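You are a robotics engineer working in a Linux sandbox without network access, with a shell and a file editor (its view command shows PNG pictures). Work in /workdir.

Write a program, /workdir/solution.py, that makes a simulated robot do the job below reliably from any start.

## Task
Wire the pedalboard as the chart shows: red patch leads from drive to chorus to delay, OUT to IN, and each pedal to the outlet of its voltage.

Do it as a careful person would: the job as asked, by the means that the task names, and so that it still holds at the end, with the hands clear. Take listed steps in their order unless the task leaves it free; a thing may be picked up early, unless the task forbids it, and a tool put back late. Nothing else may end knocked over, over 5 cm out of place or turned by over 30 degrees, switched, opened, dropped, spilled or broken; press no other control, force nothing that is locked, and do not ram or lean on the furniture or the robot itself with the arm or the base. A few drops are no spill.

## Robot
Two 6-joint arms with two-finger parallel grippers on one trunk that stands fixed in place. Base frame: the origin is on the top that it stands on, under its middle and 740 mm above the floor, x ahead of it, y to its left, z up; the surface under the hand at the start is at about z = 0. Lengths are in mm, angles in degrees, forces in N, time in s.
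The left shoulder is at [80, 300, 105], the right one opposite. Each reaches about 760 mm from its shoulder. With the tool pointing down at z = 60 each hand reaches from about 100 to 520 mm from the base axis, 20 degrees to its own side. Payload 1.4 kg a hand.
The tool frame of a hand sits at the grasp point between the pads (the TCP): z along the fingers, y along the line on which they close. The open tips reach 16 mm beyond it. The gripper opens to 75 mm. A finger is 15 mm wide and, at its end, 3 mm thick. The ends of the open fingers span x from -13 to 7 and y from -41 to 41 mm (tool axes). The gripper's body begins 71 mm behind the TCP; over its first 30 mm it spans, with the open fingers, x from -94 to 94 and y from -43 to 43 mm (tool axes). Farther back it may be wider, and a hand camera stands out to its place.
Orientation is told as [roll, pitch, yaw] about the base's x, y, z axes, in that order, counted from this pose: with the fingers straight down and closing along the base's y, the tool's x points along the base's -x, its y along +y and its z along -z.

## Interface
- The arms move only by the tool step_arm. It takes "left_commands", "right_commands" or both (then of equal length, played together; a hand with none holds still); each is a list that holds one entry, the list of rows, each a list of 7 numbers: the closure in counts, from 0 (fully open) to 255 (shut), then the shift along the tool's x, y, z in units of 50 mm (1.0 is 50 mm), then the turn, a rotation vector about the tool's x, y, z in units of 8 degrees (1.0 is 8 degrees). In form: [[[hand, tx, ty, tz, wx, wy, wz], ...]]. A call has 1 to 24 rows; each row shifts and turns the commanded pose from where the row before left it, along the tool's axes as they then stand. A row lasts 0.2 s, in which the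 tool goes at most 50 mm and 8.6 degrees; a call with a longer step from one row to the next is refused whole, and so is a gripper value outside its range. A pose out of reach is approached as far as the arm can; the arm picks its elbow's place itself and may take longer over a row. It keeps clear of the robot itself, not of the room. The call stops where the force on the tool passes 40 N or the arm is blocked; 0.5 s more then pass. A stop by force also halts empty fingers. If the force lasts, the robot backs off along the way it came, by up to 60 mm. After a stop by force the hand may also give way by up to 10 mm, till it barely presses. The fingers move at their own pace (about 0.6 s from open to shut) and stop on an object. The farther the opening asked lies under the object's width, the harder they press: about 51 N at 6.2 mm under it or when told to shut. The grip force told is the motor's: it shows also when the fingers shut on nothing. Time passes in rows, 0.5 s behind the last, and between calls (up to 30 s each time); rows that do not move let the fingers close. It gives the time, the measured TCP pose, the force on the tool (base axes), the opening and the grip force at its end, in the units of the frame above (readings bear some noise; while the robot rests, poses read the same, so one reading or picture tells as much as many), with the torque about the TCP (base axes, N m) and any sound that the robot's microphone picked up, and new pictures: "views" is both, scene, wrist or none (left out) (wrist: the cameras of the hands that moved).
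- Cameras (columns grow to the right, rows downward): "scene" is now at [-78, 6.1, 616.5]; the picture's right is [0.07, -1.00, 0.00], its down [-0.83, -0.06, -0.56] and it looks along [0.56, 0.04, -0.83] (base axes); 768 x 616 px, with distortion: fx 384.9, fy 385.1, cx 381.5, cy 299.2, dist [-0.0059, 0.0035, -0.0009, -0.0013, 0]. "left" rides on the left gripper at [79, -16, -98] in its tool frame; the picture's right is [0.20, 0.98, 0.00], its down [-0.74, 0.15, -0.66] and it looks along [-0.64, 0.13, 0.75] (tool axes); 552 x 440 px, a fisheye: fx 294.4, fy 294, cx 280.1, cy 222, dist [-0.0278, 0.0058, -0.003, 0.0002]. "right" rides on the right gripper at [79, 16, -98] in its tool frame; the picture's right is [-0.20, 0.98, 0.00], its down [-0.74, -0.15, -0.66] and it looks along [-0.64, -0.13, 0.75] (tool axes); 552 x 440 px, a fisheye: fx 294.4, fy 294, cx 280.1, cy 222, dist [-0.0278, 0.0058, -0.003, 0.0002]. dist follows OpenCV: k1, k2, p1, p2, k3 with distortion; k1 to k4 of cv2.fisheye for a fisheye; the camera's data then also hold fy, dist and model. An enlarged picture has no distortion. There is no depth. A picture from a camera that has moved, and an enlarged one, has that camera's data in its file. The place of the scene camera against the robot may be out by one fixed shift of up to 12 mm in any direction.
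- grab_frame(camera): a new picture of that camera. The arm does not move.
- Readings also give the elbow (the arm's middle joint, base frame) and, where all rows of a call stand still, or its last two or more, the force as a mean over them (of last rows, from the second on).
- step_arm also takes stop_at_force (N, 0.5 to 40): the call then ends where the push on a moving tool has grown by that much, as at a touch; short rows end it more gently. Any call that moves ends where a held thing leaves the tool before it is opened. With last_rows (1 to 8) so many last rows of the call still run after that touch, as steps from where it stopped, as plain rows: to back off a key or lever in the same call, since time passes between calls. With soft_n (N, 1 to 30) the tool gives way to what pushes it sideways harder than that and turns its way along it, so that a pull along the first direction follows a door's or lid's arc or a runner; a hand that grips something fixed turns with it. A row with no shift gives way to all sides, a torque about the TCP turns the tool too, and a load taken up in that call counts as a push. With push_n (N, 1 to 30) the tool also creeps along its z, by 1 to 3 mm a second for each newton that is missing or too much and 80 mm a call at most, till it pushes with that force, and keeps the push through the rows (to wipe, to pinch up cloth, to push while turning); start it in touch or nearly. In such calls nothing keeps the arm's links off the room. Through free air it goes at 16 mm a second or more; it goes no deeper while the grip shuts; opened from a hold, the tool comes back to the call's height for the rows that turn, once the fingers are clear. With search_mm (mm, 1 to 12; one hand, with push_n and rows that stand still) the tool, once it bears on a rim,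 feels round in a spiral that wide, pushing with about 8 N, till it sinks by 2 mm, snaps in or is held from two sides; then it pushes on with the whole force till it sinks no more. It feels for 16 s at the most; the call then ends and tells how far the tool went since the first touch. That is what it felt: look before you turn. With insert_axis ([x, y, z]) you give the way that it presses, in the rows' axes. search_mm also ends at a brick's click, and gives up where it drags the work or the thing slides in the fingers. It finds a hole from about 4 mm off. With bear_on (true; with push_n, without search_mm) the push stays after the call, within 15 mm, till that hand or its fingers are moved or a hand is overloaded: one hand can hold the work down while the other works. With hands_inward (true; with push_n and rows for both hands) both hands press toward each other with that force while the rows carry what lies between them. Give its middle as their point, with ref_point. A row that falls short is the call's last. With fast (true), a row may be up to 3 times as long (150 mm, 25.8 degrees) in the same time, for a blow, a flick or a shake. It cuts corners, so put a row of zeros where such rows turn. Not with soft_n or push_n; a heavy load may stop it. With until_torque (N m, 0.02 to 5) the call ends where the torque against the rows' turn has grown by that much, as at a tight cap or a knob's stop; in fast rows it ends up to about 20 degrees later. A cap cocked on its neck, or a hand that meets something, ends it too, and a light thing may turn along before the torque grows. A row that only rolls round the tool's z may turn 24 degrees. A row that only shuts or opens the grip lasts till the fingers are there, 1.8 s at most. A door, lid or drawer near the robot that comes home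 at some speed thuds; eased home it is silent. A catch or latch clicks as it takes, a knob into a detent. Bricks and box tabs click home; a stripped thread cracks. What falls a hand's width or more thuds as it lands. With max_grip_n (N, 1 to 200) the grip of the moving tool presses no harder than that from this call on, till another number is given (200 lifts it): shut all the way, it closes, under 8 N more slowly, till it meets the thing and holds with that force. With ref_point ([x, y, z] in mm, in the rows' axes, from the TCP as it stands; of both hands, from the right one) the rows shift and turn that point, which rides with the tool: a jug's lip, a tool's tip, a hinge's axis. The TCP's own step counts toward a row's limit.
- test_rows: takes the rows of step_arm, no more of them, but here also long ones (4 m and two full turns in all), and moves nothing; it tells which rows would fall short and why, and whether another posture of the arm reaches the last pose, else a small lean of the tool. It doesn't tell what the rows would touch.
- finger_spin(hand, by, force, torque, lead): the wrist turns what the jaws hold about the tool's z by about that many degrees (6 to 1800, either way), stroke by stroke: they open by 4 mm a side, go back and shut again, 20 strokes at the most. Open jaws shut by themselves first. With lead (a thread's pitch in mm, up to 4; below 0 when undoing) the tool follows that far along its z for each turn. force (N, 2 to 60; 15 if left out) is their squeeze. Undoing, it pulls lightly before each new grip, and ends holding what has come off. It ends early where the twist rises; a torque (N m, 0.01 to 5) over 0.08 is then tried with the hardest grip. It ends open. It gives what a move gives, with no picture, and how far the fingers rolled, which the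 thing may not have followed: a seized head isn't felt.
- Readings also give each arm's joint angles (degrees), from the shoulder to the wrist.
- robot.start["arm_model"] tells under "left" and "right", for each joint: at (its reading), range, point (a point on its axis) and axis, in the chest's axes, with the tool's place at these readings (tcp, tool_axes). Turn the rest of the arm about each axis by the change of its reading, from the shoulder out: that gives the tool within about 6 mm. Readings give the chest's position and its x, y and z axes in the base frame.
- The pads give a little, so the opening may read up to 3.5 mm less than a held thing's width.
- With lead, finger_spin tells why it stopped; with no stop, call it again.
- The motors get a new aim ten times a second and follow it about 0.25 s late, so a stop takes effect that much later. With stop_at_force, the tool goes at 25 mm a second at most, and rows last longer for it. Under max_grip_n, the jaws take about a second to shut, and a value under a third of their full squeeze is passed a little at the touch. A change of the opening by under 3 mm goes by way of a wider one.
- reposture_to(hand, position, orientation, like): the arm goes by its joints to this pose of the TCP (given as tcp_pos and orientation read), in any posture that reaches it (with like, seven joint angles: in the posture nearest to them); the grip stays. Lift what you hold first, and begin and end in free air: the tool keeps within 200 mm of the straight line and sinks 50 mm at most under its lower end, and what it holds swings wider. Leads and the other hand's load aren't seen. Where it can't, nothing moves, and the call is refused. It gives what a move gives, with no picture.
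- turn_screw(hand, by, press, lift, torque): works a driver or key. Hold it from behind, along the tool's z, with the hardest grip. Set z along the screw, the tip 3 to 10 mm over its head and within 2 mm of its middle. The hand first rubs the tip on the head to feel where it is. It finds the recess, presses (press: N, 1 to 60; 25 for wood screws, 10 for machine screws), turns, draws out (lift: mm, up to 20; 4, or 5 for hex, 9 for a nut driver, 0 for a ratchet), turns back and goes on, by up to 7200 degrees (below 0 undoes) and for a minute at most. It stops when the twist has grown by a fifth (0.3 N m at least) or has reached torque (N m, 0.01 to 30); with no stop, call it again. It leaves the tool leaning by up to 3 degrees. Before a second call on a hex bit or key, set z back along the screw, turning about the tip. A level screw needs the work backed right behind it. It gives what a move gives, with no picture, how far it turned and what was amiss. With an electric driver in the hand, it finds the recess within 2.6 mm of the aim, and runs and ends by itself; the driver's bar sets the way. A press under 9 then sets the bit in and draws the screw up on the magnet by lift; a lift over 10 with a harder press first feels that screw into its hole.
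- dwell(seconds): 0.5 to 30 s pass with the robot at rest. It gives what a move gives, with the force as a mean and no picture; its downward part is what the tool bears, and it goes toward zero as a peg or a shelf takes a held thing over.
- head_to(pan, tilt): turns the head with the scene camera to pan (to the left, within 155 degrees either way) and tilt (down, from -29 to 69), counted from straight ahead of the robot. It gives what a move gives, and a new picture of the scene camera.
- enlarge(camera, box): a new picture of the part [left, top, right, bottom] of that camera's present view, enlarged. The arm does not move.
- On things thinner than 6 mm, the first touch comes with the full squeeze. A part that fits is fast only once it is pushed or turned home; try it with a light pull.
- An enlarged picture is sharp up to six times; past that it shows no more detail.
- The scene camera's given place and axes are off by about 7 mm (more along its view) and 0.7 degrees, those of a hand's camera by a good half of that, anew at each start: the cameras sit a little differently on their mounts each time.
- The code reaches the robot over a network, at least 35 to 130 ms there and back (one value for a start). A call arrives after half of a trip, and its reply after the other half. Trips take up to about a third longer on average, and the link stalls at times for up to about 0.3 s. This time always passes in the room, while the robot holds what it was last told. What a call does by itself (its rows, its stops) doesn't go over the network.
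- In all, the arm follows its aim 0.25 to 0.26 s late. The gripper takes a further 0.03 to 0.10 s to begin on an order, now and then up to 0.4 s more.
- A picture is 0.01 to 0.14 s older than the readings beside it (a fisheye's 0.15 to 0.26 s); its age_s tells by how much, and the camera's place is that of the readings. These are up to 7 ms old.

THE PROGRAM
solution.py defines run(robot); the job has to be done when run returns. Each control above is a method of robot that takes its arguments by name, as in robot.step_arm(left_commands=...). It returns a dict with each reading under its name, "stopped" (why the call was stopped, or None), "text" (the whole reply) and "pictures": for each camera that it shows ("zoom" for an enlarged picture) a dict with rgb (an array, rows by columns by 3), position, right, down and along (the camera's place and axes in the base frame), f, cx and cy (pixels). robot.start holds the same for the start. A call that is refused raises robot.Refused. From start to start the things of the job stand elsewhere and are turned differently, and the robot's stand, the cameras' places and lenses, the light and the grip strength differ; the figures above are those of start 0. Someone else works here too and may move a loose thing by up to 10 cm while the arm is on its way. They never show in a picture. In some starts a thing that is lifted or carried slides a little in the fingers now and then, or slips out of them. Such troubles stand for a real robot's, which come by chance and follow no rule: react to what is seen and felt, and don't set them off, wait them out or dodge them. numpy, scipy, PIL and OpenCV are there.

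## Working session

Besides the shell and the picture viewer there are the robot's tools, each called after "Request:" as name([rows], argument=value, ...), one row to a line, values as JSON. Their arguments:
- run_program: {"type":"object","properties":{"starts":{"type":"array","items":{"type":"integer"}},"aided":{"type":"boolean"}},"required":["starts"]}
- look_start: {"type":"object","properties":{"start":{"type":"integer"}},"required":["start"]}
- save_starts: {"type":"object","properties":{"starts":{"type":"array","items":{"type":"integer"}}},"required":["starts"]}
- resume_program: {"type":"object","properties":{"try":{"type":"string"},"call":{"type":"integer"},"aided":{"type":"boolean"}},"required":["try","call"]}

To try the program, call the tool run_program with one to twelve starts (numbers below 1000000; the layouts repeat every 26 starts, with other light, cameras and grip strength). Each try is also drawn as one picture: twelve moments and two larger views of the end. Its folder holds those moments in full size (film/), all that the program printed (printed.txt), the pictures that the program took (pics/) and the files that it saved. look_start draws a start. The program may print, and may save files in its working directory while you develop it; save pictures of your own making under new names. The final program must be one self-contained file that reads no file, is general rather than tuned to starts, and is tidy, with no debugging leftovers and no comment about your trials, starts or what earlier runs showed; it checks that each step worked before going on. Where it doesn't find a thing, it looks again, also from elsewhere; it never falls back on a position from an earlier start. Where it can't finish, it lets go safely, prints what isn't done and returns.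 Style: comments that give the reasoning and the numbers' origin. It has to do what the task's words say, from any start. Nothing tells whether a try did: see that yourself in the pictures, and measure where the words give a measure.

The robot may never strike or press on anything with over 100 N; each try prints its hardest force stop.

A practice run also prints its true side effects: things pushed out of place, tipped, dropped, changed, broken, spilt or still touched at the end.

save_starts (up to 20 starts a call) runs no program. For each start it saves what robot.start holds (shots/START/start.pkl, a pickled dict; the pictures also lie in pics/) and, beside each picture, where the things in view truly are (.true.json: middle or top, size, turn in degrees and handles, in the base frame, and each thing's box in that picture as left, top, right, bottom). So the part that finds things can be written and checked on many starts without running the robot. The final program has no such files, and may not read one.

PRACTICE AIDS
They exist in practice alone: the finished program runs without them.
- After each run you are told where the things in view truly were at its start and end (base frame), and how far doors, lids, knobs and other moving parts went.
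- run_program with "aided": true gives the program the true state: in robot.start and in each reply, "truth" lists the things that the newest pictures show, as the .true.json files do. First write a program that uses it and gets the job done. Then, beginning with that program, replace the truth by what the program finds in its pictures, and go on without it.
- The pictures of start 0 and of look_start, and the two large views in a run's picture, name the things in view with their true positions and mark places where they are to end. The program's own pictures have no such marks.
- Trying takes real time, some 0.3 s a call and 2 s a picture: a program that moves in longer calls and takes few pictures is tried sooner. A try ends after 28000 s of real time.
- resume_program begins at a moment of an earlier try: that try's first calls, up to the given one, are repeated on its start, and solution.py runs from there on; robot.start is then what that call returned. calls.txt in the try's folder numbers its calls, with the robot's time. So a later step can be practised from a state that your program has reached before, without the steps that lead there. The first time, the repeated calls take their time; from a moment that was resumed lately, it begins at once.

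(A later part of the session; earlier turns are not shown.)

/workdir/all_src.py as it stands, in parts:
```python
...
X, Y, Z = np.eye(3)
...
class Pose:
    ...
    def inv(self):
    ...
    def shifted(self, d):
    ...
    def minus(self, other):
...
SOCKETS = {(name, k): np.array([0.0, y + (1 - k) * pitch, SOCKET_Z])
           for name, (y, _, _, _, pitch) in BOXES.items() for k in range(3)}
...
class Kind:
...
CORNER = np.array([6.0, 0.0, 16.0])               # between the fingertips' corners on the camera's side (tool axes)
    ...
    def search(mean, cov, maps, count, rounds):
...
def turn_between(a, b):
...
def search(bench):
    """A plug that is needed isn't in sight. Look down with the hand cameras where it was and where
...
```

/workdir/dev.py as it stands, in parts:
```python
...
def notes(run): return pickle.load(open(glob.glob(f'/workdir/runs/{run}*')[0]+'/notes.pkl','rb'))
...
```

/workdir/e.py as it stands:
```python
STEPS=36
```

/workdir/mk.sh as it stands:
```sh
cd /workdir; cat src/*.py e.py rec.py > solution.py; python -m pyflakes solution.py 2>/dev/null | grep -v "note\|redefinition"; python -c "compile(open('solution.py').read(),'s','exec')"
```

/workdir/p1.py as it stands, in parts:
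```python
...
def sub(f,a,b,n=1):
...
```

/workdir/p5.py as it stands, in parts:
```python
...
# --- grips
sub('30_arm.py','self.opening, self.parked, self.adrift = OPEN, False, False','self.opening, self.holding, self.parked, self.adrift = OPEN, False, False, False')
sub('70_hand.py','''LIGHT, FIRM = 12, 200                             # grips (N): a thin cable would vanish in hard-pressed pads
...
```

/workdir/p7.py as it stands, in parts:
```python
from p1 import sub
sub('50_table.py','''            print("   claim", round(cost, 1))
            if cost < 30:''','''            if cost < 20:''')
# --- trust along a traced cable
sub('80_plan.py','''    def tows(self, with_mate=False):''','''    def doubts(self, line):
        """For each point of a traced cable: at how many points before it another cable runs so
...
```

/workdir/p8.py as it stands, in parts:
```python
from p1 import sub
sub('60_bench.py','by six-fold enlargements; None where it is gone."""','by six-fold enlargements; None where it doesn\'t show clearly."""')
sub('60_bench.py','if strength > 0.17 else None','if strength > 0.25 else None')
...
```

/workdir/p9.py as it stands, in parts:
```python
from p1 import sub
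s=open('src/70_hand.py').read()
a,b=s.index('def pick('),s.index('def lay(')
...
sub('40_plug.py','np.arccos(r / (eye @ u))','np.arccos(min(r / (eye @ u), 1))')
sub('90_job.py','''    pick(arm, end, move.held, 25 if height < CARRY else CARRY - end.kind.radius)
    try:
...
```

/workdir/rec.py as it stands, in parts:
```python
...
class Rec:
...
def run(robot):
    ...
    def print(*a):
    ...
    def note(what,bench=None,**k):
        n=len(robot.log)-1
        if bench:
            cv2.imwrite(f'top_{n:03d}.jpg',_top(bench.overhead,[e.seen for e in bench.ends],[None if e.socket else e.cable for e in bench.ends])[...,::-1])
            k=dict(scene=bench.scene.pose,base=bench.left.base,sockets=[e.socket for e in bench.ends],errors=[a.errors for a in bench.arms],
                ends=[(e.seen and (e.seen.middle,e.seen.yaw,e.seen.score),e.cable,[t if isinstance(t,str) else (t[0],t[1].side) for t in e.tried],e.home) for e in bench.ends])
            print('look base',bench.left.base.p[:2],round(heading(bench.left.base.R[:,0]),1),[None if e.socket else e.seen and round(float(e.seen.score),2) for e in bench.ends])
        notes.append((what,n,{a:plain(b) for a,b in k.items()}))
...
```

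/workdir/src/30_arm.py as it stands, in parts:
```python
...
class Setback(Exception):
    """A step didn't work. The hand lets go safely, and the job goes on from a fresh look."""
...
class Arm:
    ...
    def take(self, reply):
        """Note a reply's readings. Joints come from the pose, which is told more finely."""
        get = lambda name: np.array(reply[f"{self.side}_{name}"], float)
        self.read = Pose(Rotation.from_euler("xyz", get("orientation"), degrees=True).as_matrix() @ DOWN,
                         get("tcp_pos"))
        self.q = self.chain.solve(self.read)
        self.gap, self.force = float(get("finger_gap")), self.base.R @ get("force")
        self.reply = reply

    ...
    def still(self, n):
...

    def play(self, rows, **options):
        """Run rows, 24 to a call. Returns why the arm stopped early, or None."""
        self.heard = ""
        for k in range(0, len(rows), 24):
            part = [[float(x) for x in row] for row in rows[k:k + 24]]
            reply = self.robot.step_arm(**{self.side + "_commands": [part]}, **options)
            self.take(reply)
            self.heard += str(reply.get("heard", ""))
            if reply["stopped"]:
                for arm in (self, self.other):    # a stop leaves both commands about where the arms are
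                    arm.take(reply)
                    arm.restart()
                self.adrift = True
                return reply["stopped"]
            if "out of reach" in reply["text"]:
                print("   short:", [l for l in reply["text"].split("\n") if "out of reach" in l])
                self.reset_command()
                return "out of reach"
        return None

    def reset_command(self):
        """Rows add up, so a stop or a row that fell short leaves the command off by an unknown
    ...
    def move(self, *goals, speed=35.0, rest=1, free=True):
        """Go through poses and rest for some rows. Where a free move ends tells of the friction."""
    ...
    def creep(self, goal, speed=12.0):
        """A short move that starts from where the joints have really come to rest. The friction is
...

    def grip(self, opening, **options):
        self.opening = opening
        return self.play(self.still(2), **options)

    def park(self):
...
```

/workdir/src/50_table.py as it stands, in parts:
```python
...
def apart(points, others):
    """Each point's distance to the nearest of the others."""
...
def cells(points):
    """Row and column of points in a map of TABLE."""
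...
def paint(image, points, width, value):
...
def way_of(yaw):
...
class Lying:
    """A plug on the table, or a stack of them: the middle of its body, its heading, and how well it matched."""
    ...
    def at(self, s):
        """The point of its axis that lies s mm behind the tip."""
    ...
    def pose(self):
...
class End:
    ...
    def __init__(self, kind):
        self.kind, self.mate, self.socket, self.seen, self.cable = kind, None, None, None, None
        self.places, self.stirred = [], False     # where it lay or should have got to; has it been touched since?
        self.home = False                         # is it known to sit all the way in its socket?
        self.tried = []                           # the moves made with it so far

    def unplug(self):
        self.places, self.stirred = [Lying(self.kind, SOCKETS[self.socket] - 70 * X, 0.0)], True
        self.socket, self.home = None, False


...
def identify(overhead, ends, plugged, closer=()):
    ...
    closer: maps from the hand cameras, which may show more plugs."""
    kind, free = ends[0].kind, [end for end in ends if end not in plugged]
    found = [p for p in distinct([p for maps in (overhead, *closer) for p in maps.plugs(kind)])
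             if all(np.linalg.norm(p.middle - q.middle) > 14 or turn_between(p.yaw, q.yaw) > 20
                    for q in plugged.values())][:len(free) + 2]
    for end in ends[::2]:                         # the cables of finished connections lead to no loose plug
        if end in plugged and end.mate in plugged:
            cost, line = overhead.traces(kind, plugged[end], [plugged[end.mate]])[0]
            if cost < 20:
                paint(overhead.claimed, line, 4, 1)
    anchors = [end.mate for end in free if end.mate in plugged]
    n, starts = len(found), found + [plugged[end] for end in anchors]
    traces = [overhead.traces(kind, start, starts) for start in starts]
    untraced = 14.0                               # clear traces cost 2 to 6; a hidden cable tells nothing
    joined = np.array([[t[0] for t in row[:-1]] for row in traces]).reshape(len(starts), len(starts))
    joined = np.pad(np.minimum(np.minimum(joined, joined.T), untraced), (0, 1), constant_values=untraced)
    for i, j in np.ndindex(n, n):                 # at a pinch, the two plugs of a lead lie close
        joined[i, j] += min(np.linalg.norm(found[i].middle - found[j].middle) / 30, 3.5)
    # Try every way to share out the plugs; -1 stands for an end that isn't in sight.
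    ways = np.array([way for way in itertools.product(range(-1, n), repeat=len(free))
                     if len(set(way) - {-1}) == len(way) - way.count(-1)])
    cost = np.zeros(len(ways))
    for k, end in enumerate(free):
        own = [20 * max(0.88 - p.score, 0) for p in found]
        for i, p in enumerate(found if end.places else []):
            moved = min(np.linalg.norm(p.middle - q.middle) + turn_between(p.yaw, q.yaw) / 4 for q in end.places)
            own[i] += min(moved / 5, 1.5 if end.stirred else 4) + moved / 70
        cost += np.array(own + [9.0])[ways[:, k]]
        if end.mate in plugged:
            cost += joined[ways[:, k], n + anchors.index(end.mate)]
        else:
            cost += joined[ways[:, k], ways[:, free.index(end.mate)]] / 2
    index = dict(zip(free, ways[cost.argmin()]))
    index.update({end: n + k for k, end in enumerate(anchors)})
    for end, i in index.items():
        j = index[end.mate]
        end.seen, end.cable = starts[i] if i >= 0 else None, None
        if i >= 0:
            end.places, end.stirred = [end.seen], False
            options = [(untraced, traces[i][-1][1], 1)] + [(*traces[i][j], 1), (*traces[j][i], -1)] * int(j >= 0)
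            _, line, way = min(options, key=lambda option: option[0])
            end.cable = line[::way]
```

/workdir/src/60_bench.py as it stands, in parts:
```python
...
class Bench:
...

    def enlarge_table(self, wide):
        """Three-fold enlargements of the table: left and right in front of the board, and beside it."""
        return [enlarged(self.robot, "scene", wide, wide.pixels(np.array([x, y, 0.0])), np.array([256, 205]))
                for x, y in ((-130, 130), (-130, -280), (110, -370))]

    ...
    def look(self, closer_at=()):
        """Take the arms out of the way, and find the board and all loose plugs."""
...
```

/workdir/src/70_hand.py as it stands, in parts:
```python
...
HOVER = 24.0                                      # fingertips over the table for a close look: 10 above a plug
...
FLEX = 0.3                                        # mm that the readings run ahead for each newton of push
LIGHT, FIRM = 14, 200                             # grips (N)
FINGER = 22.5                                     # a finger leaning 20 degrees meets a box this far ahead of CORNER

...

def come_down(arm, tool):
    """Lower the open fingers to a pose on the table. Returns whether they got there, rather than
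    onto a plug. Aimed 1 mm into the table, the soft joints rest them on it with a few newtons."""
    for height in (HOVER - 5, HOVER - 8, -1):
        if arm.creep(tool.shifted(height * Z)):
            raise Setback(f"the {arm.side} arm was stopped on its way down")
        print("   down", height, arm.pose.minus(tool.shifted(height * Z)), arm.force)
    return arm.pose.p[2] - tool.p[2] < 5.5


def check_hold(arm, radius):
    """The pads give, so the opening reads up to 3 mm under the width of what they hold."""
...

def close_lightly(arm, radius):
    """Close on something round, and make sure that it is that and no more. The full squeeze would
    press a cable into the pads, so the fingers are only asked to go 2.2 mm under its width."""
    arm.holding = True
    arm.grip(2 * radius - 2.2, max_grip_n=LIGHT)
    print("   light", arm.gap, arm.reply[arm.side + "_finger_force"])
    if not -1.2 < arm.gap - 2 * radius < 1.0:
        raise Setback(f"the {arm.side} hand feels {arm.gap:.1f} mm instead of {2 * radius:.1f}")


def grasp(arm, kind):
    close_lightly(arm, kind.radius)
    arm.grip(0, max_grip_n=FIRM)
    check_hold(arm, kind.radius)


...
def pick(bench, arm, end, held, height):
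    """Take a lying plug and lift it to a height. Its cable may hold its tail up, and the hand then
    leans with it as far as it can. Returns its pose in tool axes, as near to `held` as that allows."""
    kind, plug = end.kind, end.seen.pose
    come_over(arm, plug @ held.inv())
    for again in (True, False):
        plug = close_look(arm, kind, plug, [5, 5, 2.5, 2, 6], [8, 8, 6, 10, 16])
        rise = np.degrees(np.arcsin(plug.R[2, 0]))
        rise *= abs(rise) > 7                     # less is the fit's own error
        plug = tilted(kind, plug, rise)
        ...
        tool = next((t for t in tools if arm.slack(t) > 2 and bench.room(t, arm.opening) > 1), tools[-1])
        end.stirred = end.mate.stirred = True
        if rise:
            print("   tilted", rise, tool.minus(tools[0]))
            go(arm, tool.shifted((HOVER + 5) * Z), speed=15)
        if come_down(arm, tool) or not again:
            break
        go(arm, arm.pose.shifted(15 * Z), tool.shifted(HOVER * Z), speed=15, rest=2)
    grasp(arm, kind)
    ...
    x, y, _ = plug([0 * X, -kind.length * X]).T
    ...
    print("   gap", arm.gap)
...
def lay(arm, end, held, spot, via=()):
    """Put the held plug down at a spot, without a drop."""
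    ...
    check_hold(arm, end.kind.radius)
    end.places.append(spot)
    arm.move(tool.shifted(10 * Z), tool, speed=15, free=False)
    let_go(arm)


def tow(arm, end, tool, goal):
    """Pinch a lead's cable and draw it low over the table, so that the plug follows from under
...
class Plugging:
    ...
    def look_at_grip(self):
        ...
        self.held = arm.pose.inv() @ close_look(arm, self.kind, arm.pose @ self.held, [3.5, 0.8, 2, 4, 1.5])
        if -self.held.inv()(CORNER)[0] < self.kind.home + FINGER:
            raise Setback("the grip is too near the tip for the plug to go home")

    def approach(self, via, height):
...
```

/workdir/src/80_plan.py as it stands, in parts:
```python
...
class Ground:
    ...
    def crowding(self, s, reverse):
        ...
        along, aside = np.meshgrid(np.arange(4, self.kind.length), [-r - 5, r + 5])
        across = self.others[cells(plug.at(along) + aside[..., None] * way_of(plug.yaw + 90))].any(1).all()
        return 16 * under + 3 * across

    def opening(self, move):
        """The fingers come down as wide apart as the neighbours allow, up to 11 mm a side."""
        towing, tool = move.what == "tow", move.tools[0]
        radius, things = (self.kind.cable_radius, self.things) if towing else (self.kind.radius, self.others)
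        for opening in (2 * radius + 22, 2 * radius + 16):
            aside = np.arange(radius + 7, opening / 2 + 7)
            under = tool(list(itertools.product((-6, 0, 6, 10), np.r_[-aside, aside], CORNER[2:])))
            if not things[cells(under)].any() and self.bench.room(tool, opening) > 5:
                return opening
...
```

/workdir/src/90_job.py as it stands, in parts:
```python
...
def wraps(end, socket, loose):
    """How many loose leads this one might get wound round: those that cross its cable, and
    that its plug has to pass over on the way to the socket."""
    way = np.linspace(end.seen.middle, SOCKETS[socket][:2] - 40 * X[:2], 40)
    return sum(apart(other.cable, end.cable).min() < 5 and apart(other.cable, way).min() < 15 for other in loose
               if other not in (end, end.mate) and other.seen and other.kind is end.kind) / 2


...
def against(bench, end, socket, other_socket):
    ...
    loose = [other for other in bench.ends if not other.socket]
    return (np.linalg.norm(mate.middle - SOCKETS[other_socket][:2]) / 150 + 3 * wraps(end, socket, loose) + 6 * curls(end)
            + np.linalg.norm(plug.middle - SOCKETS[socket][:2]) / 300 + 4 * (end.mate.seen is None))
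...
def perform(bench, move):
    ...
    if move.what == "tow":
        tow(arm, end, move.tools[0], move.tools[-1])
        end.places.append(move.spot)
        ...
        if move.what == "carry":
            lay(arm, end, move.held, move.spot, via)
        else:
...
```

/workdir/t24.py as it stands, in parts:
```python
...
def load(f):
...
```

View /workdir/v/a.png

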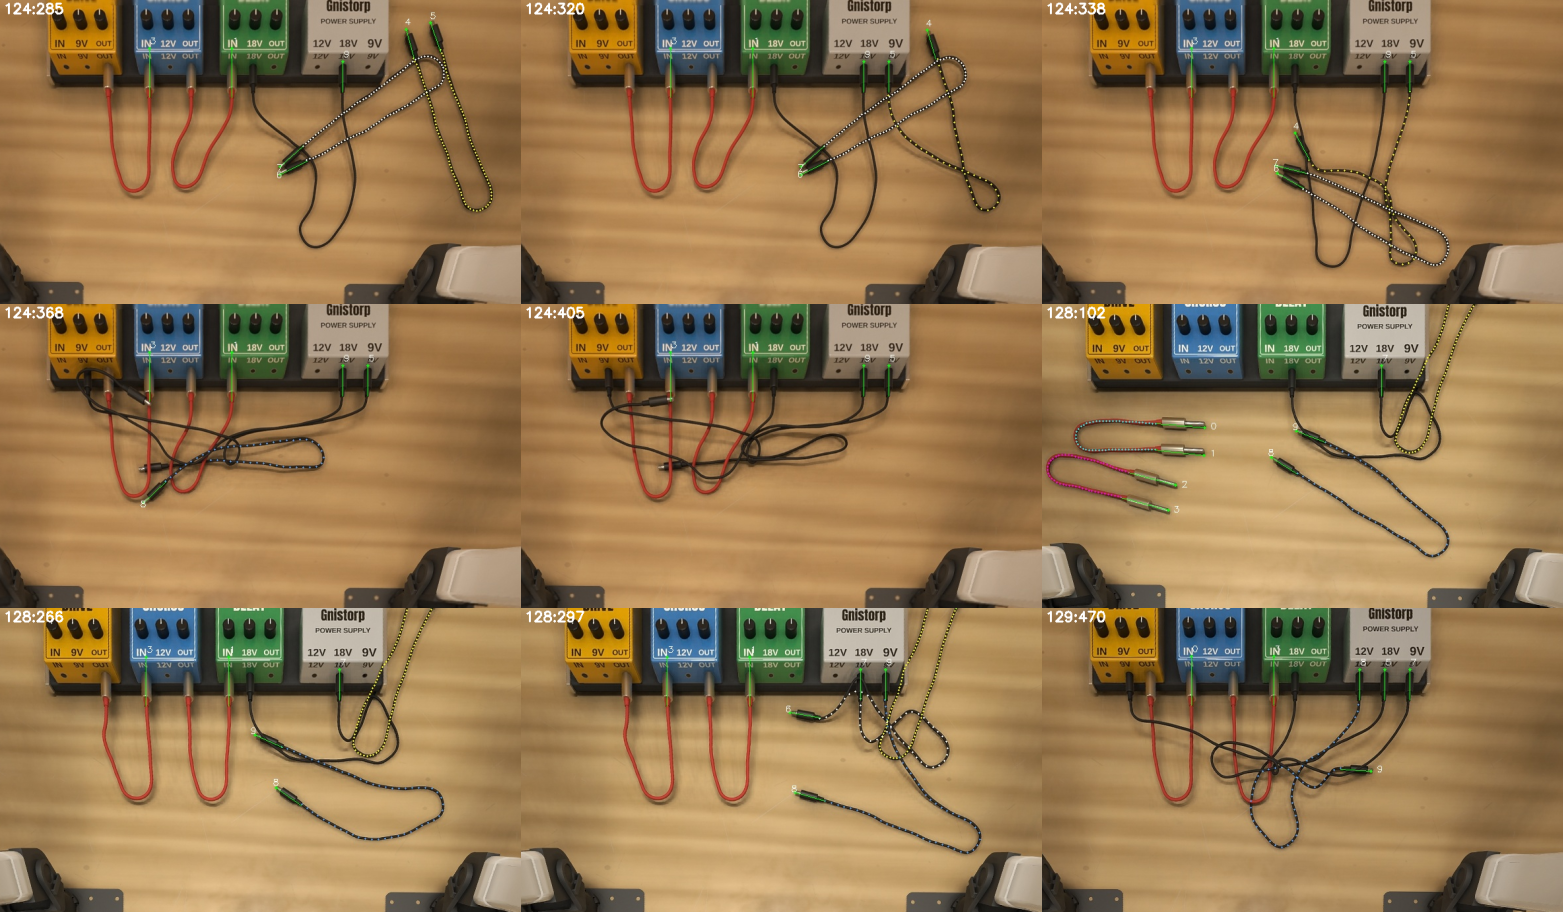

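```bash
cd /workdir && cat m26.py; cat d3.py; python m26.py; ls v | head -30
```

```text
from dev import *
ims=[]
for n in range(26):
    s=View(loadpic(f'shots/{n}/pics/000_scene.png')); B=find_board(s); s.pose=B.inv()@s.told; coarse_register(s,[12]*3+[.8]*3)
    g=grid([-20,-70,3],-Y,-X,440,270,1.7); im=np.nan_to_num(s.sample(g)); cv2.putText(im,str(n),(5,22),0,.8,(255,255,255),2); ims.append(im)
save(tile(ims[:12],3),'a'); save(tile(ims[12:],3),'b')
from d2 import *
class Fake:
    def __init__(s,start): s.start=start
    def test_rows(s,**k): return {'text':''}
_logs={}
def bench_at(run,n):
    "the bench at the look that ended with call n"
    run=run.replace('/','_start')
    if run not in _logs: _logs.clear(); _logs[run]=loadlog(run),notes(run)
    log,nts=_logs[run]; st=log[0][2]; st=dict(st,pictures={c:dict(p,rgb=cv2.imread(p['file'])[:,:,::-1]) for c,p in st['pictures'].items()})
    b=Bench(Fake(st)); k=[k for w,i,k in nts if w=='look' and i==n][0]
    zs=[pic(log,j) for j in [i for i in range(n+1) if log[i][0]=='enlarge' and log[i][1]['camera']=='scene' and log[i][1]['box'][2]-log[i][1]['box'][0]>200][-3:]]
    w=[i for i in range(n+1) if log[i][0]=='head_to' or log[i][0]=='grab_frame' and log[i][1]['camera']=='scene'][-1]
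    vs=zs+[pic(log,w)]
    for v in vs: v.pose=Pose(*k['scene'])
    b.scene=vs[-1]; b.views=vs; b.overhead=Overhead(vs); b.truth=log[w][2].get('truth')
    for arm in b.arms: arm.base=Pose(*k['base'])
    for e,s in zip(b.ends,k['sockets']): e.socket=s
    if 'ends' in k:
        for e,(seen,cable,tried,home) in zip(b.ends,k['ends']):
            e.seen=seen and Lying(e.kind,*seen); e.places=[e.seen]*bool(seen); e.cable=cable; e.home=home; e.tried=[t if isinstance(t,str) else (t[0],getattr(b,t[1])) for t in tried]
        for arm,err in zip(b.arms,k['errors']): arm.errors=err
    else:
        for kind in (PATCH,BARREL):
            es=[e for e in b.ends if e.kind is kind]
            if not all(e.socket for e in es): identify(b.overhead,es,{e:b.projected(e) for e in es if e.socket})
    return b
def desc(b,m):
    if m is None: return None
    e=m.end
    return (m.what,b.ends.index(e),e.seen.middle.round().tolist(),round(e.seen.yaw),m.arm.side[0],round(float(m.cost),1),m.socket if m.what=='plug' else (m.spot.middle.round().tolist(),round(m.spot.yaw)),(m.tools[0](CORNER)[:2].round().tolist(),m.tools[-1](CORNER)[:2].round().tolist()) if m.what=='tow' else '')
a.png
b.png
ims.pkl
m0.png
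m1.png
m2.png
m3.png
poses.pkl
```

View /workdir/v/a.png

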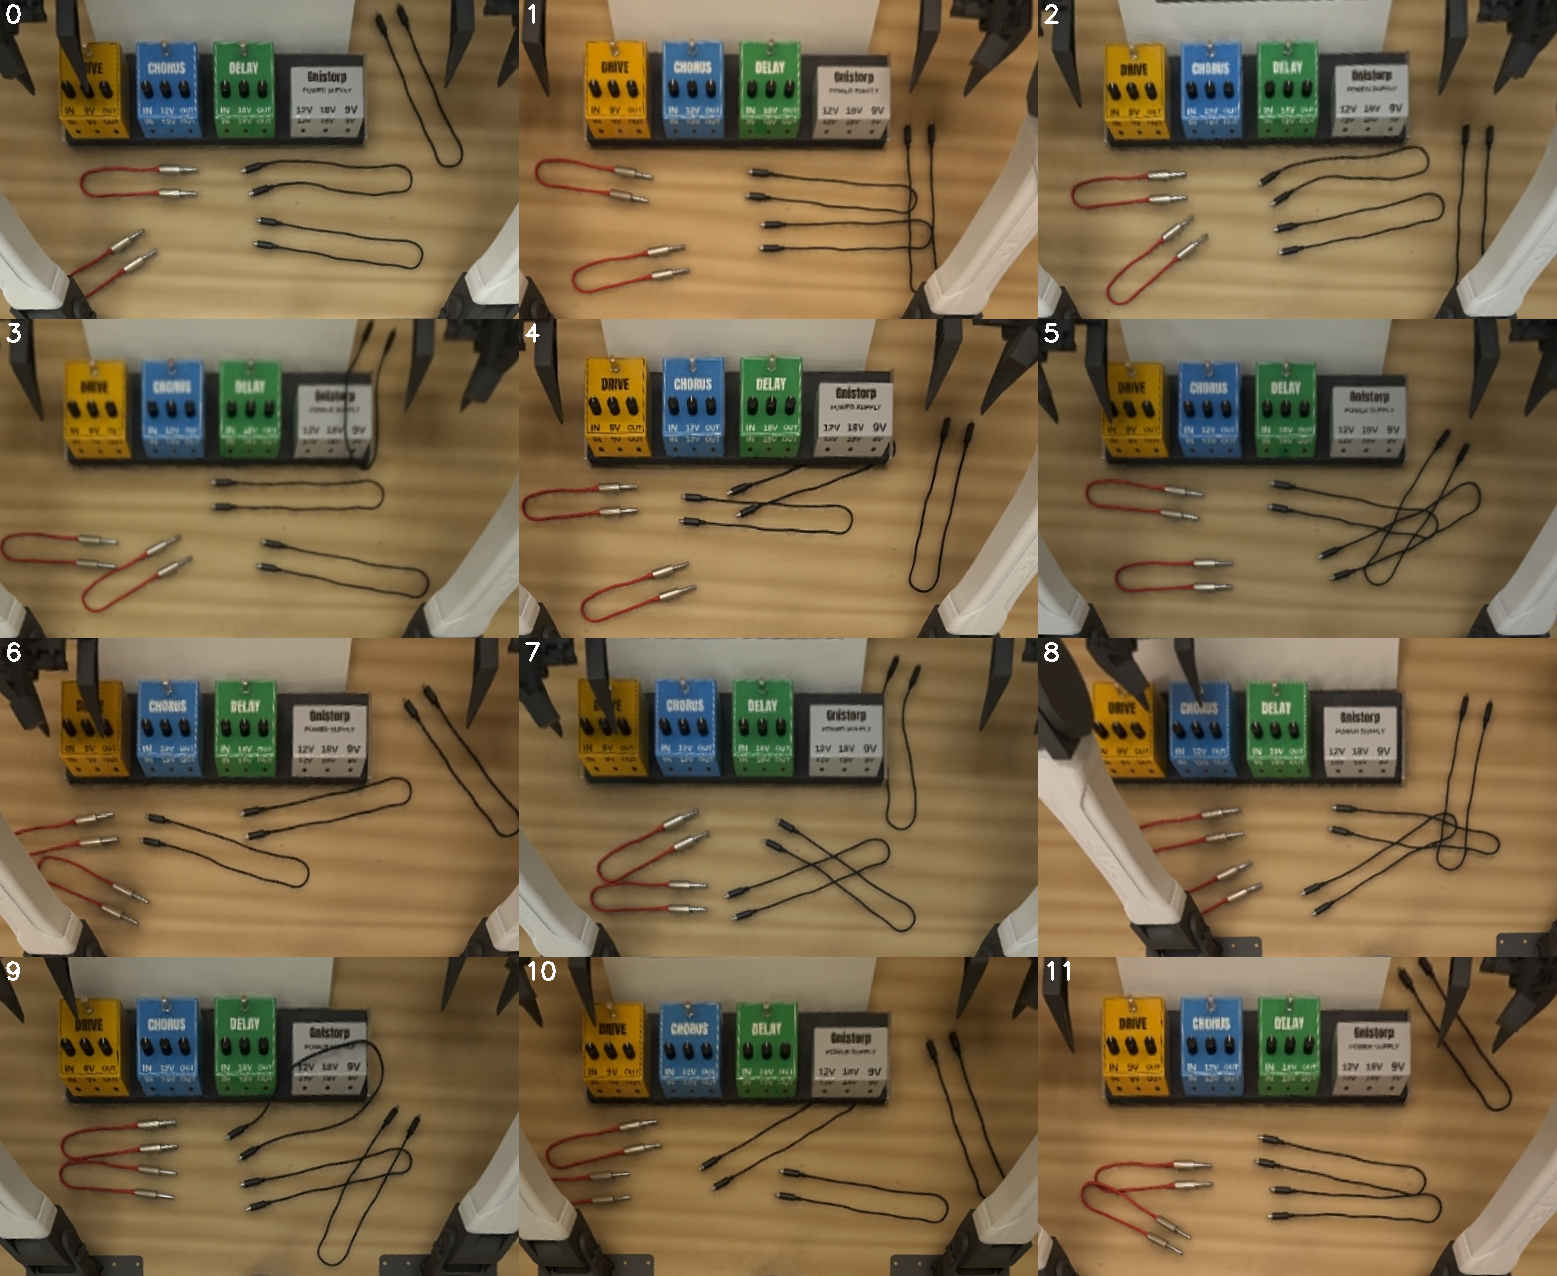

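View /workdir/v/b.png

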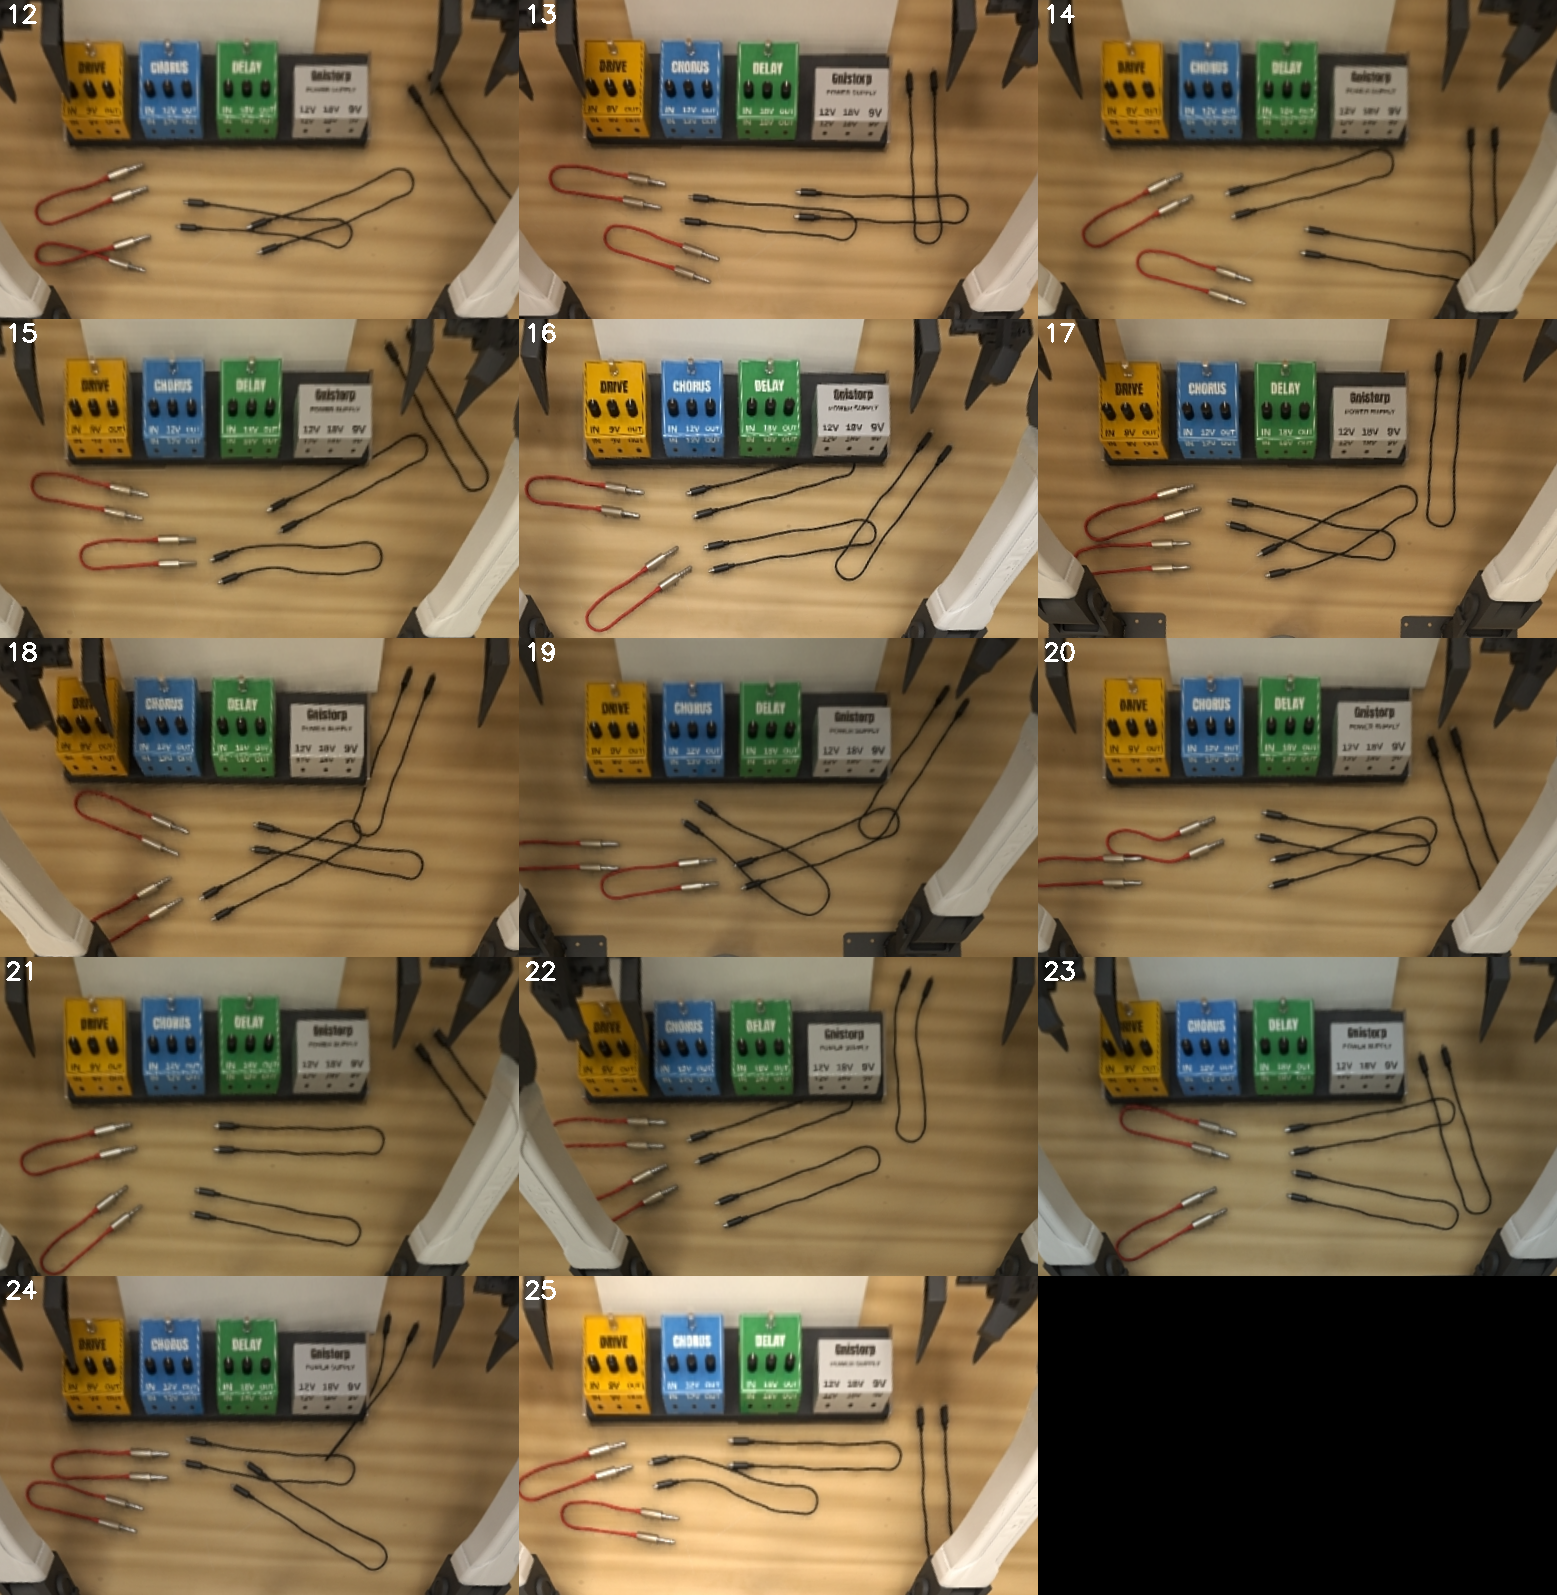

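```bash
cd /workdir && cat > t41.py <<'E'
from dev import *
import re
rows=[];dz=[]
for d in sorted(glob.glob('runs/02[01]_*')):
    log=pickle.load(open(d+'/log.pkl','rb'))
    for h in ('left','right'):
        prev=None;e=[]
        for n,k,r in log:
            if n=='step_arm' and h+'_commands' in k:
                c=k[h+'_commands'][0][-1][0]; ask=75*(1-c/255)
                if 12<ask<40 and r[h+'_finger_force']<3 and len(k[h+'_commands'][0])>4 and c!=prev: e.append((r[h+'_finger_gap']-ask,np.sign((prev or 0)-c)))
                prev=c
        e=np.array(e)
        print(d[-3:],h[0],*[f'{s:+d}: {e[e[:,1]==s,0].mean():.1f}±{e[e[:,1]==s,0].std():.1f} ({(e[:,1]==s).sum()})' for s in (-1,1) if (e[:,1]==s).any()],end=' | ')
    z=[float(re.findall(r'[-\d.]+',l.split('down -1')[1])[2]) for l in open(d+'/out.txt') if 'down -1' in l]
    print(np.percentile(z,[10,50,90]))
E
python t41.py
```

```text
114 l -1: 0.1±0.4 (2) +1: -0.0±0.3 (10) | 114 r -1: -0.2±0.0 (1) +1: 0.1±0.4 (6) | [1.04 1.7  2.66]
115 l -1: 0.2±0.0 (1) +1: -0.1±0.2 (6) | 115 r -1: -0.6±0.0 (1) +1: -0.1±0.4 (11) | [-0.2  1.2  3.2]
116 l -1: 0.6±0.0 (1) +1: -0.1±0.3 (6) | 116 r -1: 2.7±2.5 (2) +1: -0.1±0.3 (17) | [0.1  1.45 4.  ]
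117 l -1: 0.3±0.0 (1) +1: -0.2±0.4 (8) | 117 r -1: 0.1±0.1 (2) +1: 0.1±0.9 (17) | [0.6  2.2  3.93]
118 l -1: -0.3±0.0 (1) +1: -0.2±0.2 (4) | 118 r -1: -0.0±0.0 (1) +1: -0.2±0.4 (6) | [1.02 1.3  2.46]
119 l -1: 0.1±0.0 (1) +1: -0.2±0.2 (3) | 119 r -1: 0.0±0.0 (1) +1: -0.0±0.3 (8) | [1.  1.9 3.9]
120 l -1: 0.1±0.0 (1) +1: -0.2±0.1 (4) | 120 r -1: 0.1±0.3 (2) +1: -0.0±0.3 (6) | [0.92 1.5  2.56]
121 l -1: -0.2±0.0 (1) +1: -0.3±0.2 (4) | 121 r -1: -0.1±0.0 (1) +1: -0.0±0.4 (7) | [0.76 1.8  3.14]
122 l -1: 0.1±0.4 (2) +1: -0.1±0.4 (9) | 122 r -1: 0.1±0.0 (1) +1: -0.0±0.4 (8) | [0.43 1.7  3.12]
123 l -1: 0.4±0.0 (1) +1: -0.1±0.3 (3) | 123 r -1: 0.1±0.0 (1) +1: -0.1±0.3 (16) | [0.3  1.3  5.35]
124 l -1: 0.2±0.2 (2) +1: -0.1±0.2 (7) | 124 r -1: -0.0±0.0 (1) +1: -0.1±0.3 (18) | [-0.06  1.7   5.14]
125 l -1: 0.5±0.4 (2) +1: -0.2±0.2 (6) | 125 r -1: 0.2±0.4 (3) +1: -0.1±0.4 (13) | [-0.11  1.3   2.68]
126 l -1: -0.1±0.0 (1) +1: -0.1±0.2 (6) | 126 r -1: 0.4±0.0 (1) +1: -0.2±0.4 (7) | [0.5  1.2  2.12]
127 l -1: 0.3±0.0 (1) +1: -0.2±0.2 (6) | 127 r -1: 0.3±0.0 (1) +1: -0.0±0.5 (9) | [0.96 1.9  2.66]
128 l -1: 0.2±0.0 (1) +1: -0.1±0.3 (6) | 128 r -1: 0.0±0.1 (2) +1: -0.1±0.4 (9) | [0.64 1.45 4.67]
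129 l -1: 0.1±0.4 (3) +1: 0.1±0.4 (8) | 129 r -1: 0.2±0.3 (2) +1: 0.0±0.4 (16) | [0.34 1.55 3.44]
130 l -1: 0.3±0.0 (1) +1: -0.3±0.2 (11) | 130 r -1: 0.3±0.0 (1) +1: -0.1±0.4 (11) | [0.52 1.8  2.9 ]
131 l -1: 0.2±0.0 (1) +1: -0.3±0.2 (4) | 131 r -1: -0.4±0.0 (1) +1: -0.2±0.3 (7) | [1.02 1.7  2.18]
132 l -1: 0.2±0.0 (1) +1: -0.1±0.1 (5) | 132 r -1: 0.5±0.0 (1) +1: -0.3±0.2 (7) | [1.1  1.7  2.34]
133 l -1: 0.2±0.0 (1) +1: -0.1±0.2 (5) | 133 r -1: -0.5±0.0 (1) +1: -0.1±0.3 (14) | [-0.38  1.35  2.38]
```

```bash
cd /workdir && cat > t42.py <<'E'
from dev import *
import re
C=[];T=[];O=[];M=[]
for d in sorted(glob.glob('runs/0[12][0-9]_*')):
    if int(d.split('/')[1][:3])<18 or d[-3:] in('125','124','116','117'): continue
    try: nts=[(i,k) for w,i,k in pickle.load(open(d+'/notes.pkl','rb')) if w=='look' and 'ends' in k]
    except Exception: continue
    L=open(d+'/out.txt').read().split('\n')
    num=lambda l:int(l[1:].split()[0])
    for (i0,k0),(i1,k1) in zip(nts,nts[1:]):
        seg=[l for l in L if l.startswith('[') and i0<=num(l)<i1]
        st=[l for l in seg if 'STEP' in l and 'reseat' not in l]
        if len(st)!=1 or any('SETBACK' in l for l in seg): continue
        what,e=st[0].split('STEP ')[1].split()[:2]; e=int(e)
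        if e<4: continue
        for j in range(4,10):
            a,b=k0['ends'][j][0],k1['ends'][j][0]
            if k1['sockets'][j] or not b or not a: continue
            if j==e:
                x,y,yaw=map(float,re.search(r'\(\[([-\d.]+), ([-\d.]+)\], ([-\d]+)\)',st[0]).groups())
                (C if what=='carry' else T).append((np.linalg.norm(b[0]-[x,y]),turn_between(b[1],yaw)))
            else: (M if j==e^1 else O).append((np.linalg.norm(b[0]-a[0]),turn_between(b[1],a[1])))
for n,v in (('carry',C),('tow',T),('mate',M),('other',O)):
    v=np.array(v); print(n,len(v),np.percentile(v[:,0],[25,50,75,90,95,100]),np.percentile(v[:,1],[25,50,75,90,95,100]))
E
python t42.py
```

```text
carry 64 [ 5.02  8.89 13.15 21.06 28.42 79.38] [  7.48  15.78  25.59  39.37  54.48 159.53]
tow 69 [  6.18  13.01  22.64  48.85  78.43 269.46] [  4.07   6.96  14.96  35.08  41.68 132.36]
mate 119 [  1.64   6.01  27.98  96.48 120.21 221.12] [ 0.99  3.29  8.66 19.51 31.28 39.59]
other 581 [  0.25   0.51   1.08   3.7   13.41 197.8 ] [  0.23   0.57   1.32   4.85  11.43 156.96]
```

```bash
cd /workdir && cp -r src src_old5 && cat > p50.py <<'E'
from p1 import sub
f='70_hand.py'
sub(f,'''LIGHT, FIRM = 14, 200                             # grips (N)
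''','')
sub(f,'''def come_down(arm, tool):
    """Lower the open fingers to a pose on the table. Returns whether they got there, rather than
    onto a plug. Aimed 1 mm into the table, the soft joints rest them on it with a few newtons."""
    for height in (HOVER - 5, HOVER - 8, -1):
        if arm.creep(tool.shifted(height * Z)):
            raise Setback(f"the {arm.side} arm was stopped on its way down")
        print("   down", height, arm.pose.minus(tool.shifted(height * Z)), arm.force)
    return arm.pose.p[2] - tool.p[2] < 5.5
''','''def come_down(arm, tool, *heights):
    """Lower the fingers by short steps to these heights over a pose on the table. Aimed 1 mm into
    the table, the soft joints rest them on it with a few newtons."""
    for height in heights:
        if arm.creep(tool.shifted(height * Z)):
            raise Setback(f"the {arm.side} arm was stopped on its way down")
        print("   down", height, arm.pose.minus(tool.shifted(height * Z)), arm.force)
''')
sub(f,'''def close_lightly(arm, radius):
    """Close on something round, and make sure that it is that and no more. The full squeeze would
    press a cable into the pads, so the fingers are only asked to go 2.2 mm under its width."""
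    arm.holding = True
    arm.grip(2 * radius - 2.2, max_grip_n=LIGHT)
    print("   light", arm.gap, arm.reply[arm.side + "_finger_force"])
    if not -1.2 < arm.gap - 2 * radius < 1.0:
        raise Setback(f"the {arm.side} hand feels {arm.gap:.1f} mm instead of {2 * radius:.1f}")


def grasp(arm, kind):
    close_lightly(arm, kind.radius)
    arm.grip(0, max_grip_n=FIRM)
    check_hold(arm, kind.radius)
''','''def enclose(arm, tool, kind):
    """Bring the fingers down round a lying plug. Returns whether they got there, rather than onto it.
    They close to just over its width while they are still above any cable on the table, and so
    sweep none in. If they press already, there is a cable on the plug."""
    come_down(arm, tool, HOVER - 5, HOVER - 8, 6.5)
    arm.holding = True
    arm.grip(2 * kind.radius + 1)
    print("   round", arm.gap, arm.squeeze)
    if arm.squeeze > 7:
        raise Setback(f"there is more than the {kind.name} plug between the fingers")
    come_down(arm, tool, -1)
    return arm.pose.p[2] - tool.p[2] < 5.5


def grasp(arm, kind):
    arm.holding = True
    arm.grip(0)
    check_hold(arm, kind.radius)


def pinch(arm, kind):
    """Take a cable lightly, with the fingers asked to go 2 mm under its width: the full squeeze
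    would press it into the pads."""
    arm.holding = True
    arm.grip(2 * kind.cable_radius - 2)
    print("   pinch", arm.gap, arm.squeeze)
    if arm.squeeze < 3.5 or arm.gap > 2 * kind.cable_radius + 0.8:
        raise Setback(f"the {arm.side} hand doesn't feel one {kind.name} cable")
''')
sub(f,'''    kind, plug = end.kind, end.seen.pose
    come_over''','''    kind, plug, opening = end.kind, end.seen.pose, arm.opening
    come_over''')
sub(f,'''        end.stirred = end.mate.stirred = True
        if rise:''','''        bench.stir(end)
        if rise:''')
sub(f,'''        if come_down(arm, tool) or not again:
            break
''','''        if enclose(arm, tool, kind) or not again:
            break
        arm.grip(opening)
''')
sub(f,'''    end.places.append(spot)
    arm.move(tool.shifted(10 * Z), tool, speed=15, free=False)
''','''    arm.move(tool.shifted(10 * Z), tool, speed=15, free=False)
    end.places, end.laid = [spot], True
''')
sub(f,'def tow(arm, end, tool, goal):','def tow(bench, arm, end, tool, goal):')
sub(f,'''    end.stirred = end.mate.stirred = True
    come_down(arm, tool.shifted(-0.5 * Z))
    close_lightly(arm, end.kind.cable_radius)
''','''    bench.stir(end)
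    come_down(arm, tool, HOVER - 5, HOVER - 8, -1.5)
    pinch(arm, end.kind)
''')
sub(f,'''        if -self.held.inv()(CORNER)[0] < self.kind.home + FINGER:
            raise Setback("the grip is too near the tip for the plug to go home")
''','''        if -self.held.inv()(CORNER)[0] < 0.6 * self.kind.home + FINGER:       # from there it can be pushed on
            raise Setback("the grip is too near the tip for the plug to go in")
''')
f='30_arm.py'
sub(f,'''        self.gap, self.force = float(get("finger_gap")), self.base.R @ get("force")
''','''        self.gap, self.squeeze = float(get("finger_gap")), float(get("finger_force"))
        self.force = self.base.R @ get("force")
''')
sub(f,'''    def grip(self, opening, **options):
        self.opening = opening
        return self.play(self.still(2), **options)
''','''    def grip(self, opening):
        self.opening = opening
        self.play(self.still(2))
''')
sub(f,'''    def play(self, rows, **options):''','''    def play(self, rows):''')
sub(f,'''[part]}, **options)''','''[part]})''')
f='50_table.py'
sub(f,'''        self.places, self.stirred = [], False     # where it lay or should have got to; has it been touched since?
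''','''        self.places = []                          # where it lay, or should have got to
        self.stirred = self.laid = False          # since then, has its lead been touched? Was it laid there by hand?
        self.handled = 0                          # when it was last moved: what was moved later lies on top
''')
sub(f,'''+ moved / 70
''','''+ moved / (14 if end.laid else 70)
''')
sub(f,'''            end.places, end.stirred = [end.seen], False
''','''            end.places, end.stirred, end.laid = [end.seen], False, False
''')
sub(f,'''        self.socket, self.home = None, False
''','''        self.socket, self.home, self.cable = None, False, None
''')
sub(f,'''            if cost < 20:
                paint(overhead.claimed, line, 4, 1)
''','''            end.cable = end.mate.cable = line if cost < 20 else None
            if cost < 20:
                paint(overhead.claimed, line, 4, 1)
''')
f='60_bench.py'
sub(f,'''    def enlarge_table(self, wide):''','''    def stir(self, end):
        """Note that a hand is about to move this end."""
        end.handled = 1 + max(other.handled for other in self.ends)
        end.stirred = end.mate.stirred = True

    def enlarge_table(self, wide):''')
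f='80_plan.py'
sub(f,'''        across = self.others[cells(plug.at(along) + aside[..., None] * way_of(plug.yaw + 90))].any(1).all()
        return 16 * under + 3 * across
''','''        across = self.others[cells(plug.at(along) + aside[..., None] * way_of(plug.yaw + 90))].any(1).all()
        return 16 * under + 2 * across + 6 * self.covered()

    def covered(self):
        """Might a cable lie on the plug, to be lifted with it? One that passes there might, unless
        the plug was put down after it."""
        end, axis = self.end, self.end.seen.at(np.arange(4, self.kind.length, 2.0))
        return any(apart(other.cable, axis).min() < self.kind.radius + 1 for other in self.bench.ends
                   if other.cable is not None and other not in (end, end.mate)
                   and max(other.handled, other.mate.handled) >= end.handled)
''')
f='90_job.py'
sub(f,'tow(arm, end, move','tow(bench, arm, end, move')
sub(f,'''    """How many loose leads this one might get wound round: those that cross its cable, and
    that its plug has to pass over on the way to the socket."""
    way = np.linspace(end.seen.middle, SOCKETS[socket][:2] - 40 * X[:2], 40)
    return sum(apart(other.cable, end.cable).min() < 5 and apart(other.cable, way).min() < 15 for other in loose
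               if other not in (end, end.mate) and other.seen and other.kind is end.kind) / 2
''','''    """What it costs that other loose leads cross this one's cable. One that lies on top would be
    dragged along, and one that the plug passes over on its way to the socket might get wound in."""
    way, cost = np.linspace(end.seen.middle, SOCKETS[socket][:2] - 40 * X[:2], 40), 0
    for other in loose:
        if other not in (end, end.mate) and other.seen and apart(other.cable, end.cable).min() < 5:
            on_top = max(other.handled, other.mate.handled) - max(end.handled, end.mate.handled)
            cost += 3.5 * (on_top > 0) + 1.5 * (on_top >= 0 and apart(other.cable, way).min() < 15)
    return cost
''')
sub(f,'+ 3 * wraps(end, socket, loose)','+ wraps(end, socket, loose)')
sub(f,'''            lay(arm, end, move.held, move.spot, via)''','''            lay(arm, end, move.held, move.spot, via)''')
E
python p50.py; grep -n "options\b" src/30_arm.py; cat >> rec.py <<'E'
if 'INJECT' in globals():
    _nts=pickle.load(open(_glob.glob(f'/workdir/runs/{INJECT[0]}*')[0]+'/notes.pkl','rb'))
    _looks=[(i,k) for w,i,k in _nts if w=='look']
    RESUME=(INJECT[0],_looks[2][0]); _advance=advance; _state=[]
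    def advance(bench):
        if len(bench.robot.log)>_looks[1][0]+3 and not _state:
            _state.append(1); bench.look(); bench.robot.old=[]
            k=[k for i,k in _looks if i==INJECT[1]][0]
            for e,s,(seen,cable,tried,home) in zip(bench.ends,k['sockets'],k['ends']):
                e.socket=s; e.seen=seen and Lying(e.kind,*seen); e.places=[e.seen]*bool(seen); e.home=home; e.cable=None
            for e,h in zip(bench.ends,k.get('handled',globals().get('HANDLED',[]))): e.handled=h
            for arm in bench.arms: arm.take(bench.robot.robot.start); arm.reset_command()
        return _advance(bench)
E
sed -i "s/k=dict(scene=bench.scene.pose,/k=dict(handled=[e.handled for e in bench.ends],scene=bench.scene.pose,/" rec.py; grep -n "look base" runs/021_start124/out.txt | head -4; sed -n '336,342p' runs/021_start124/calls.txt | cut -c1-100; ls runs/021_start124 | head
```

```text
1:[6 5s] look base [-390.4    8.5] 0.0 [1.0, 1.0, 0.94, 0.89, 1.0, 1.0, 1.0, 0.99, 0.89, 0.85]
9:[23 28s] look base [-390.5    8.5] 0.0 [1.0, 1.0, 0.95, 0.88, 1.0, 1.0, 1.0, 0.98, 0.89, 0.85]
18:[42 52s] look base [-390.5    8.5] 0.0 [1.0, 1.0, 0.9, 0.89, 1.0, 1.0, 1.0, 0.98, 0.89, 0.85]
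27:[58 74s] look base [-390.5    8.5] 0.0 [1.0, 1.0, 0.94, 0.88, 1.0, 1.0, 1.0, 0.99, 0.89, 0.87]
336 443.2 s enlarge
337 443.4 s enlarge
338 443.5 s enlarge
339 446.5 s test_rows
340 446.6 s test_rows
341 446.7 s test_rows
342 450.7 s step_arm
calls.txt
film
film.png
log.pkl
notes.pkl
out.txt
pics
printed.txt
solution.py
top_006.jpg
```

```bash
cd /workdir && sed -i 's/for arm in bench.arms: arm.take(bench.robot.robot.start); arm.reset_command()/r=bench.robot.dwell(seconds=0.5)\n            for arm in bench.arms: arm.take(r); arm.reset_command()/' rec.py && echo "STEPS=9; INJECT=('021_start124',338); HANDLED=[3,3,3,3,9,8,2,2,1,1]" > e.py && sh mk.sh
```

```text
(no output)
```

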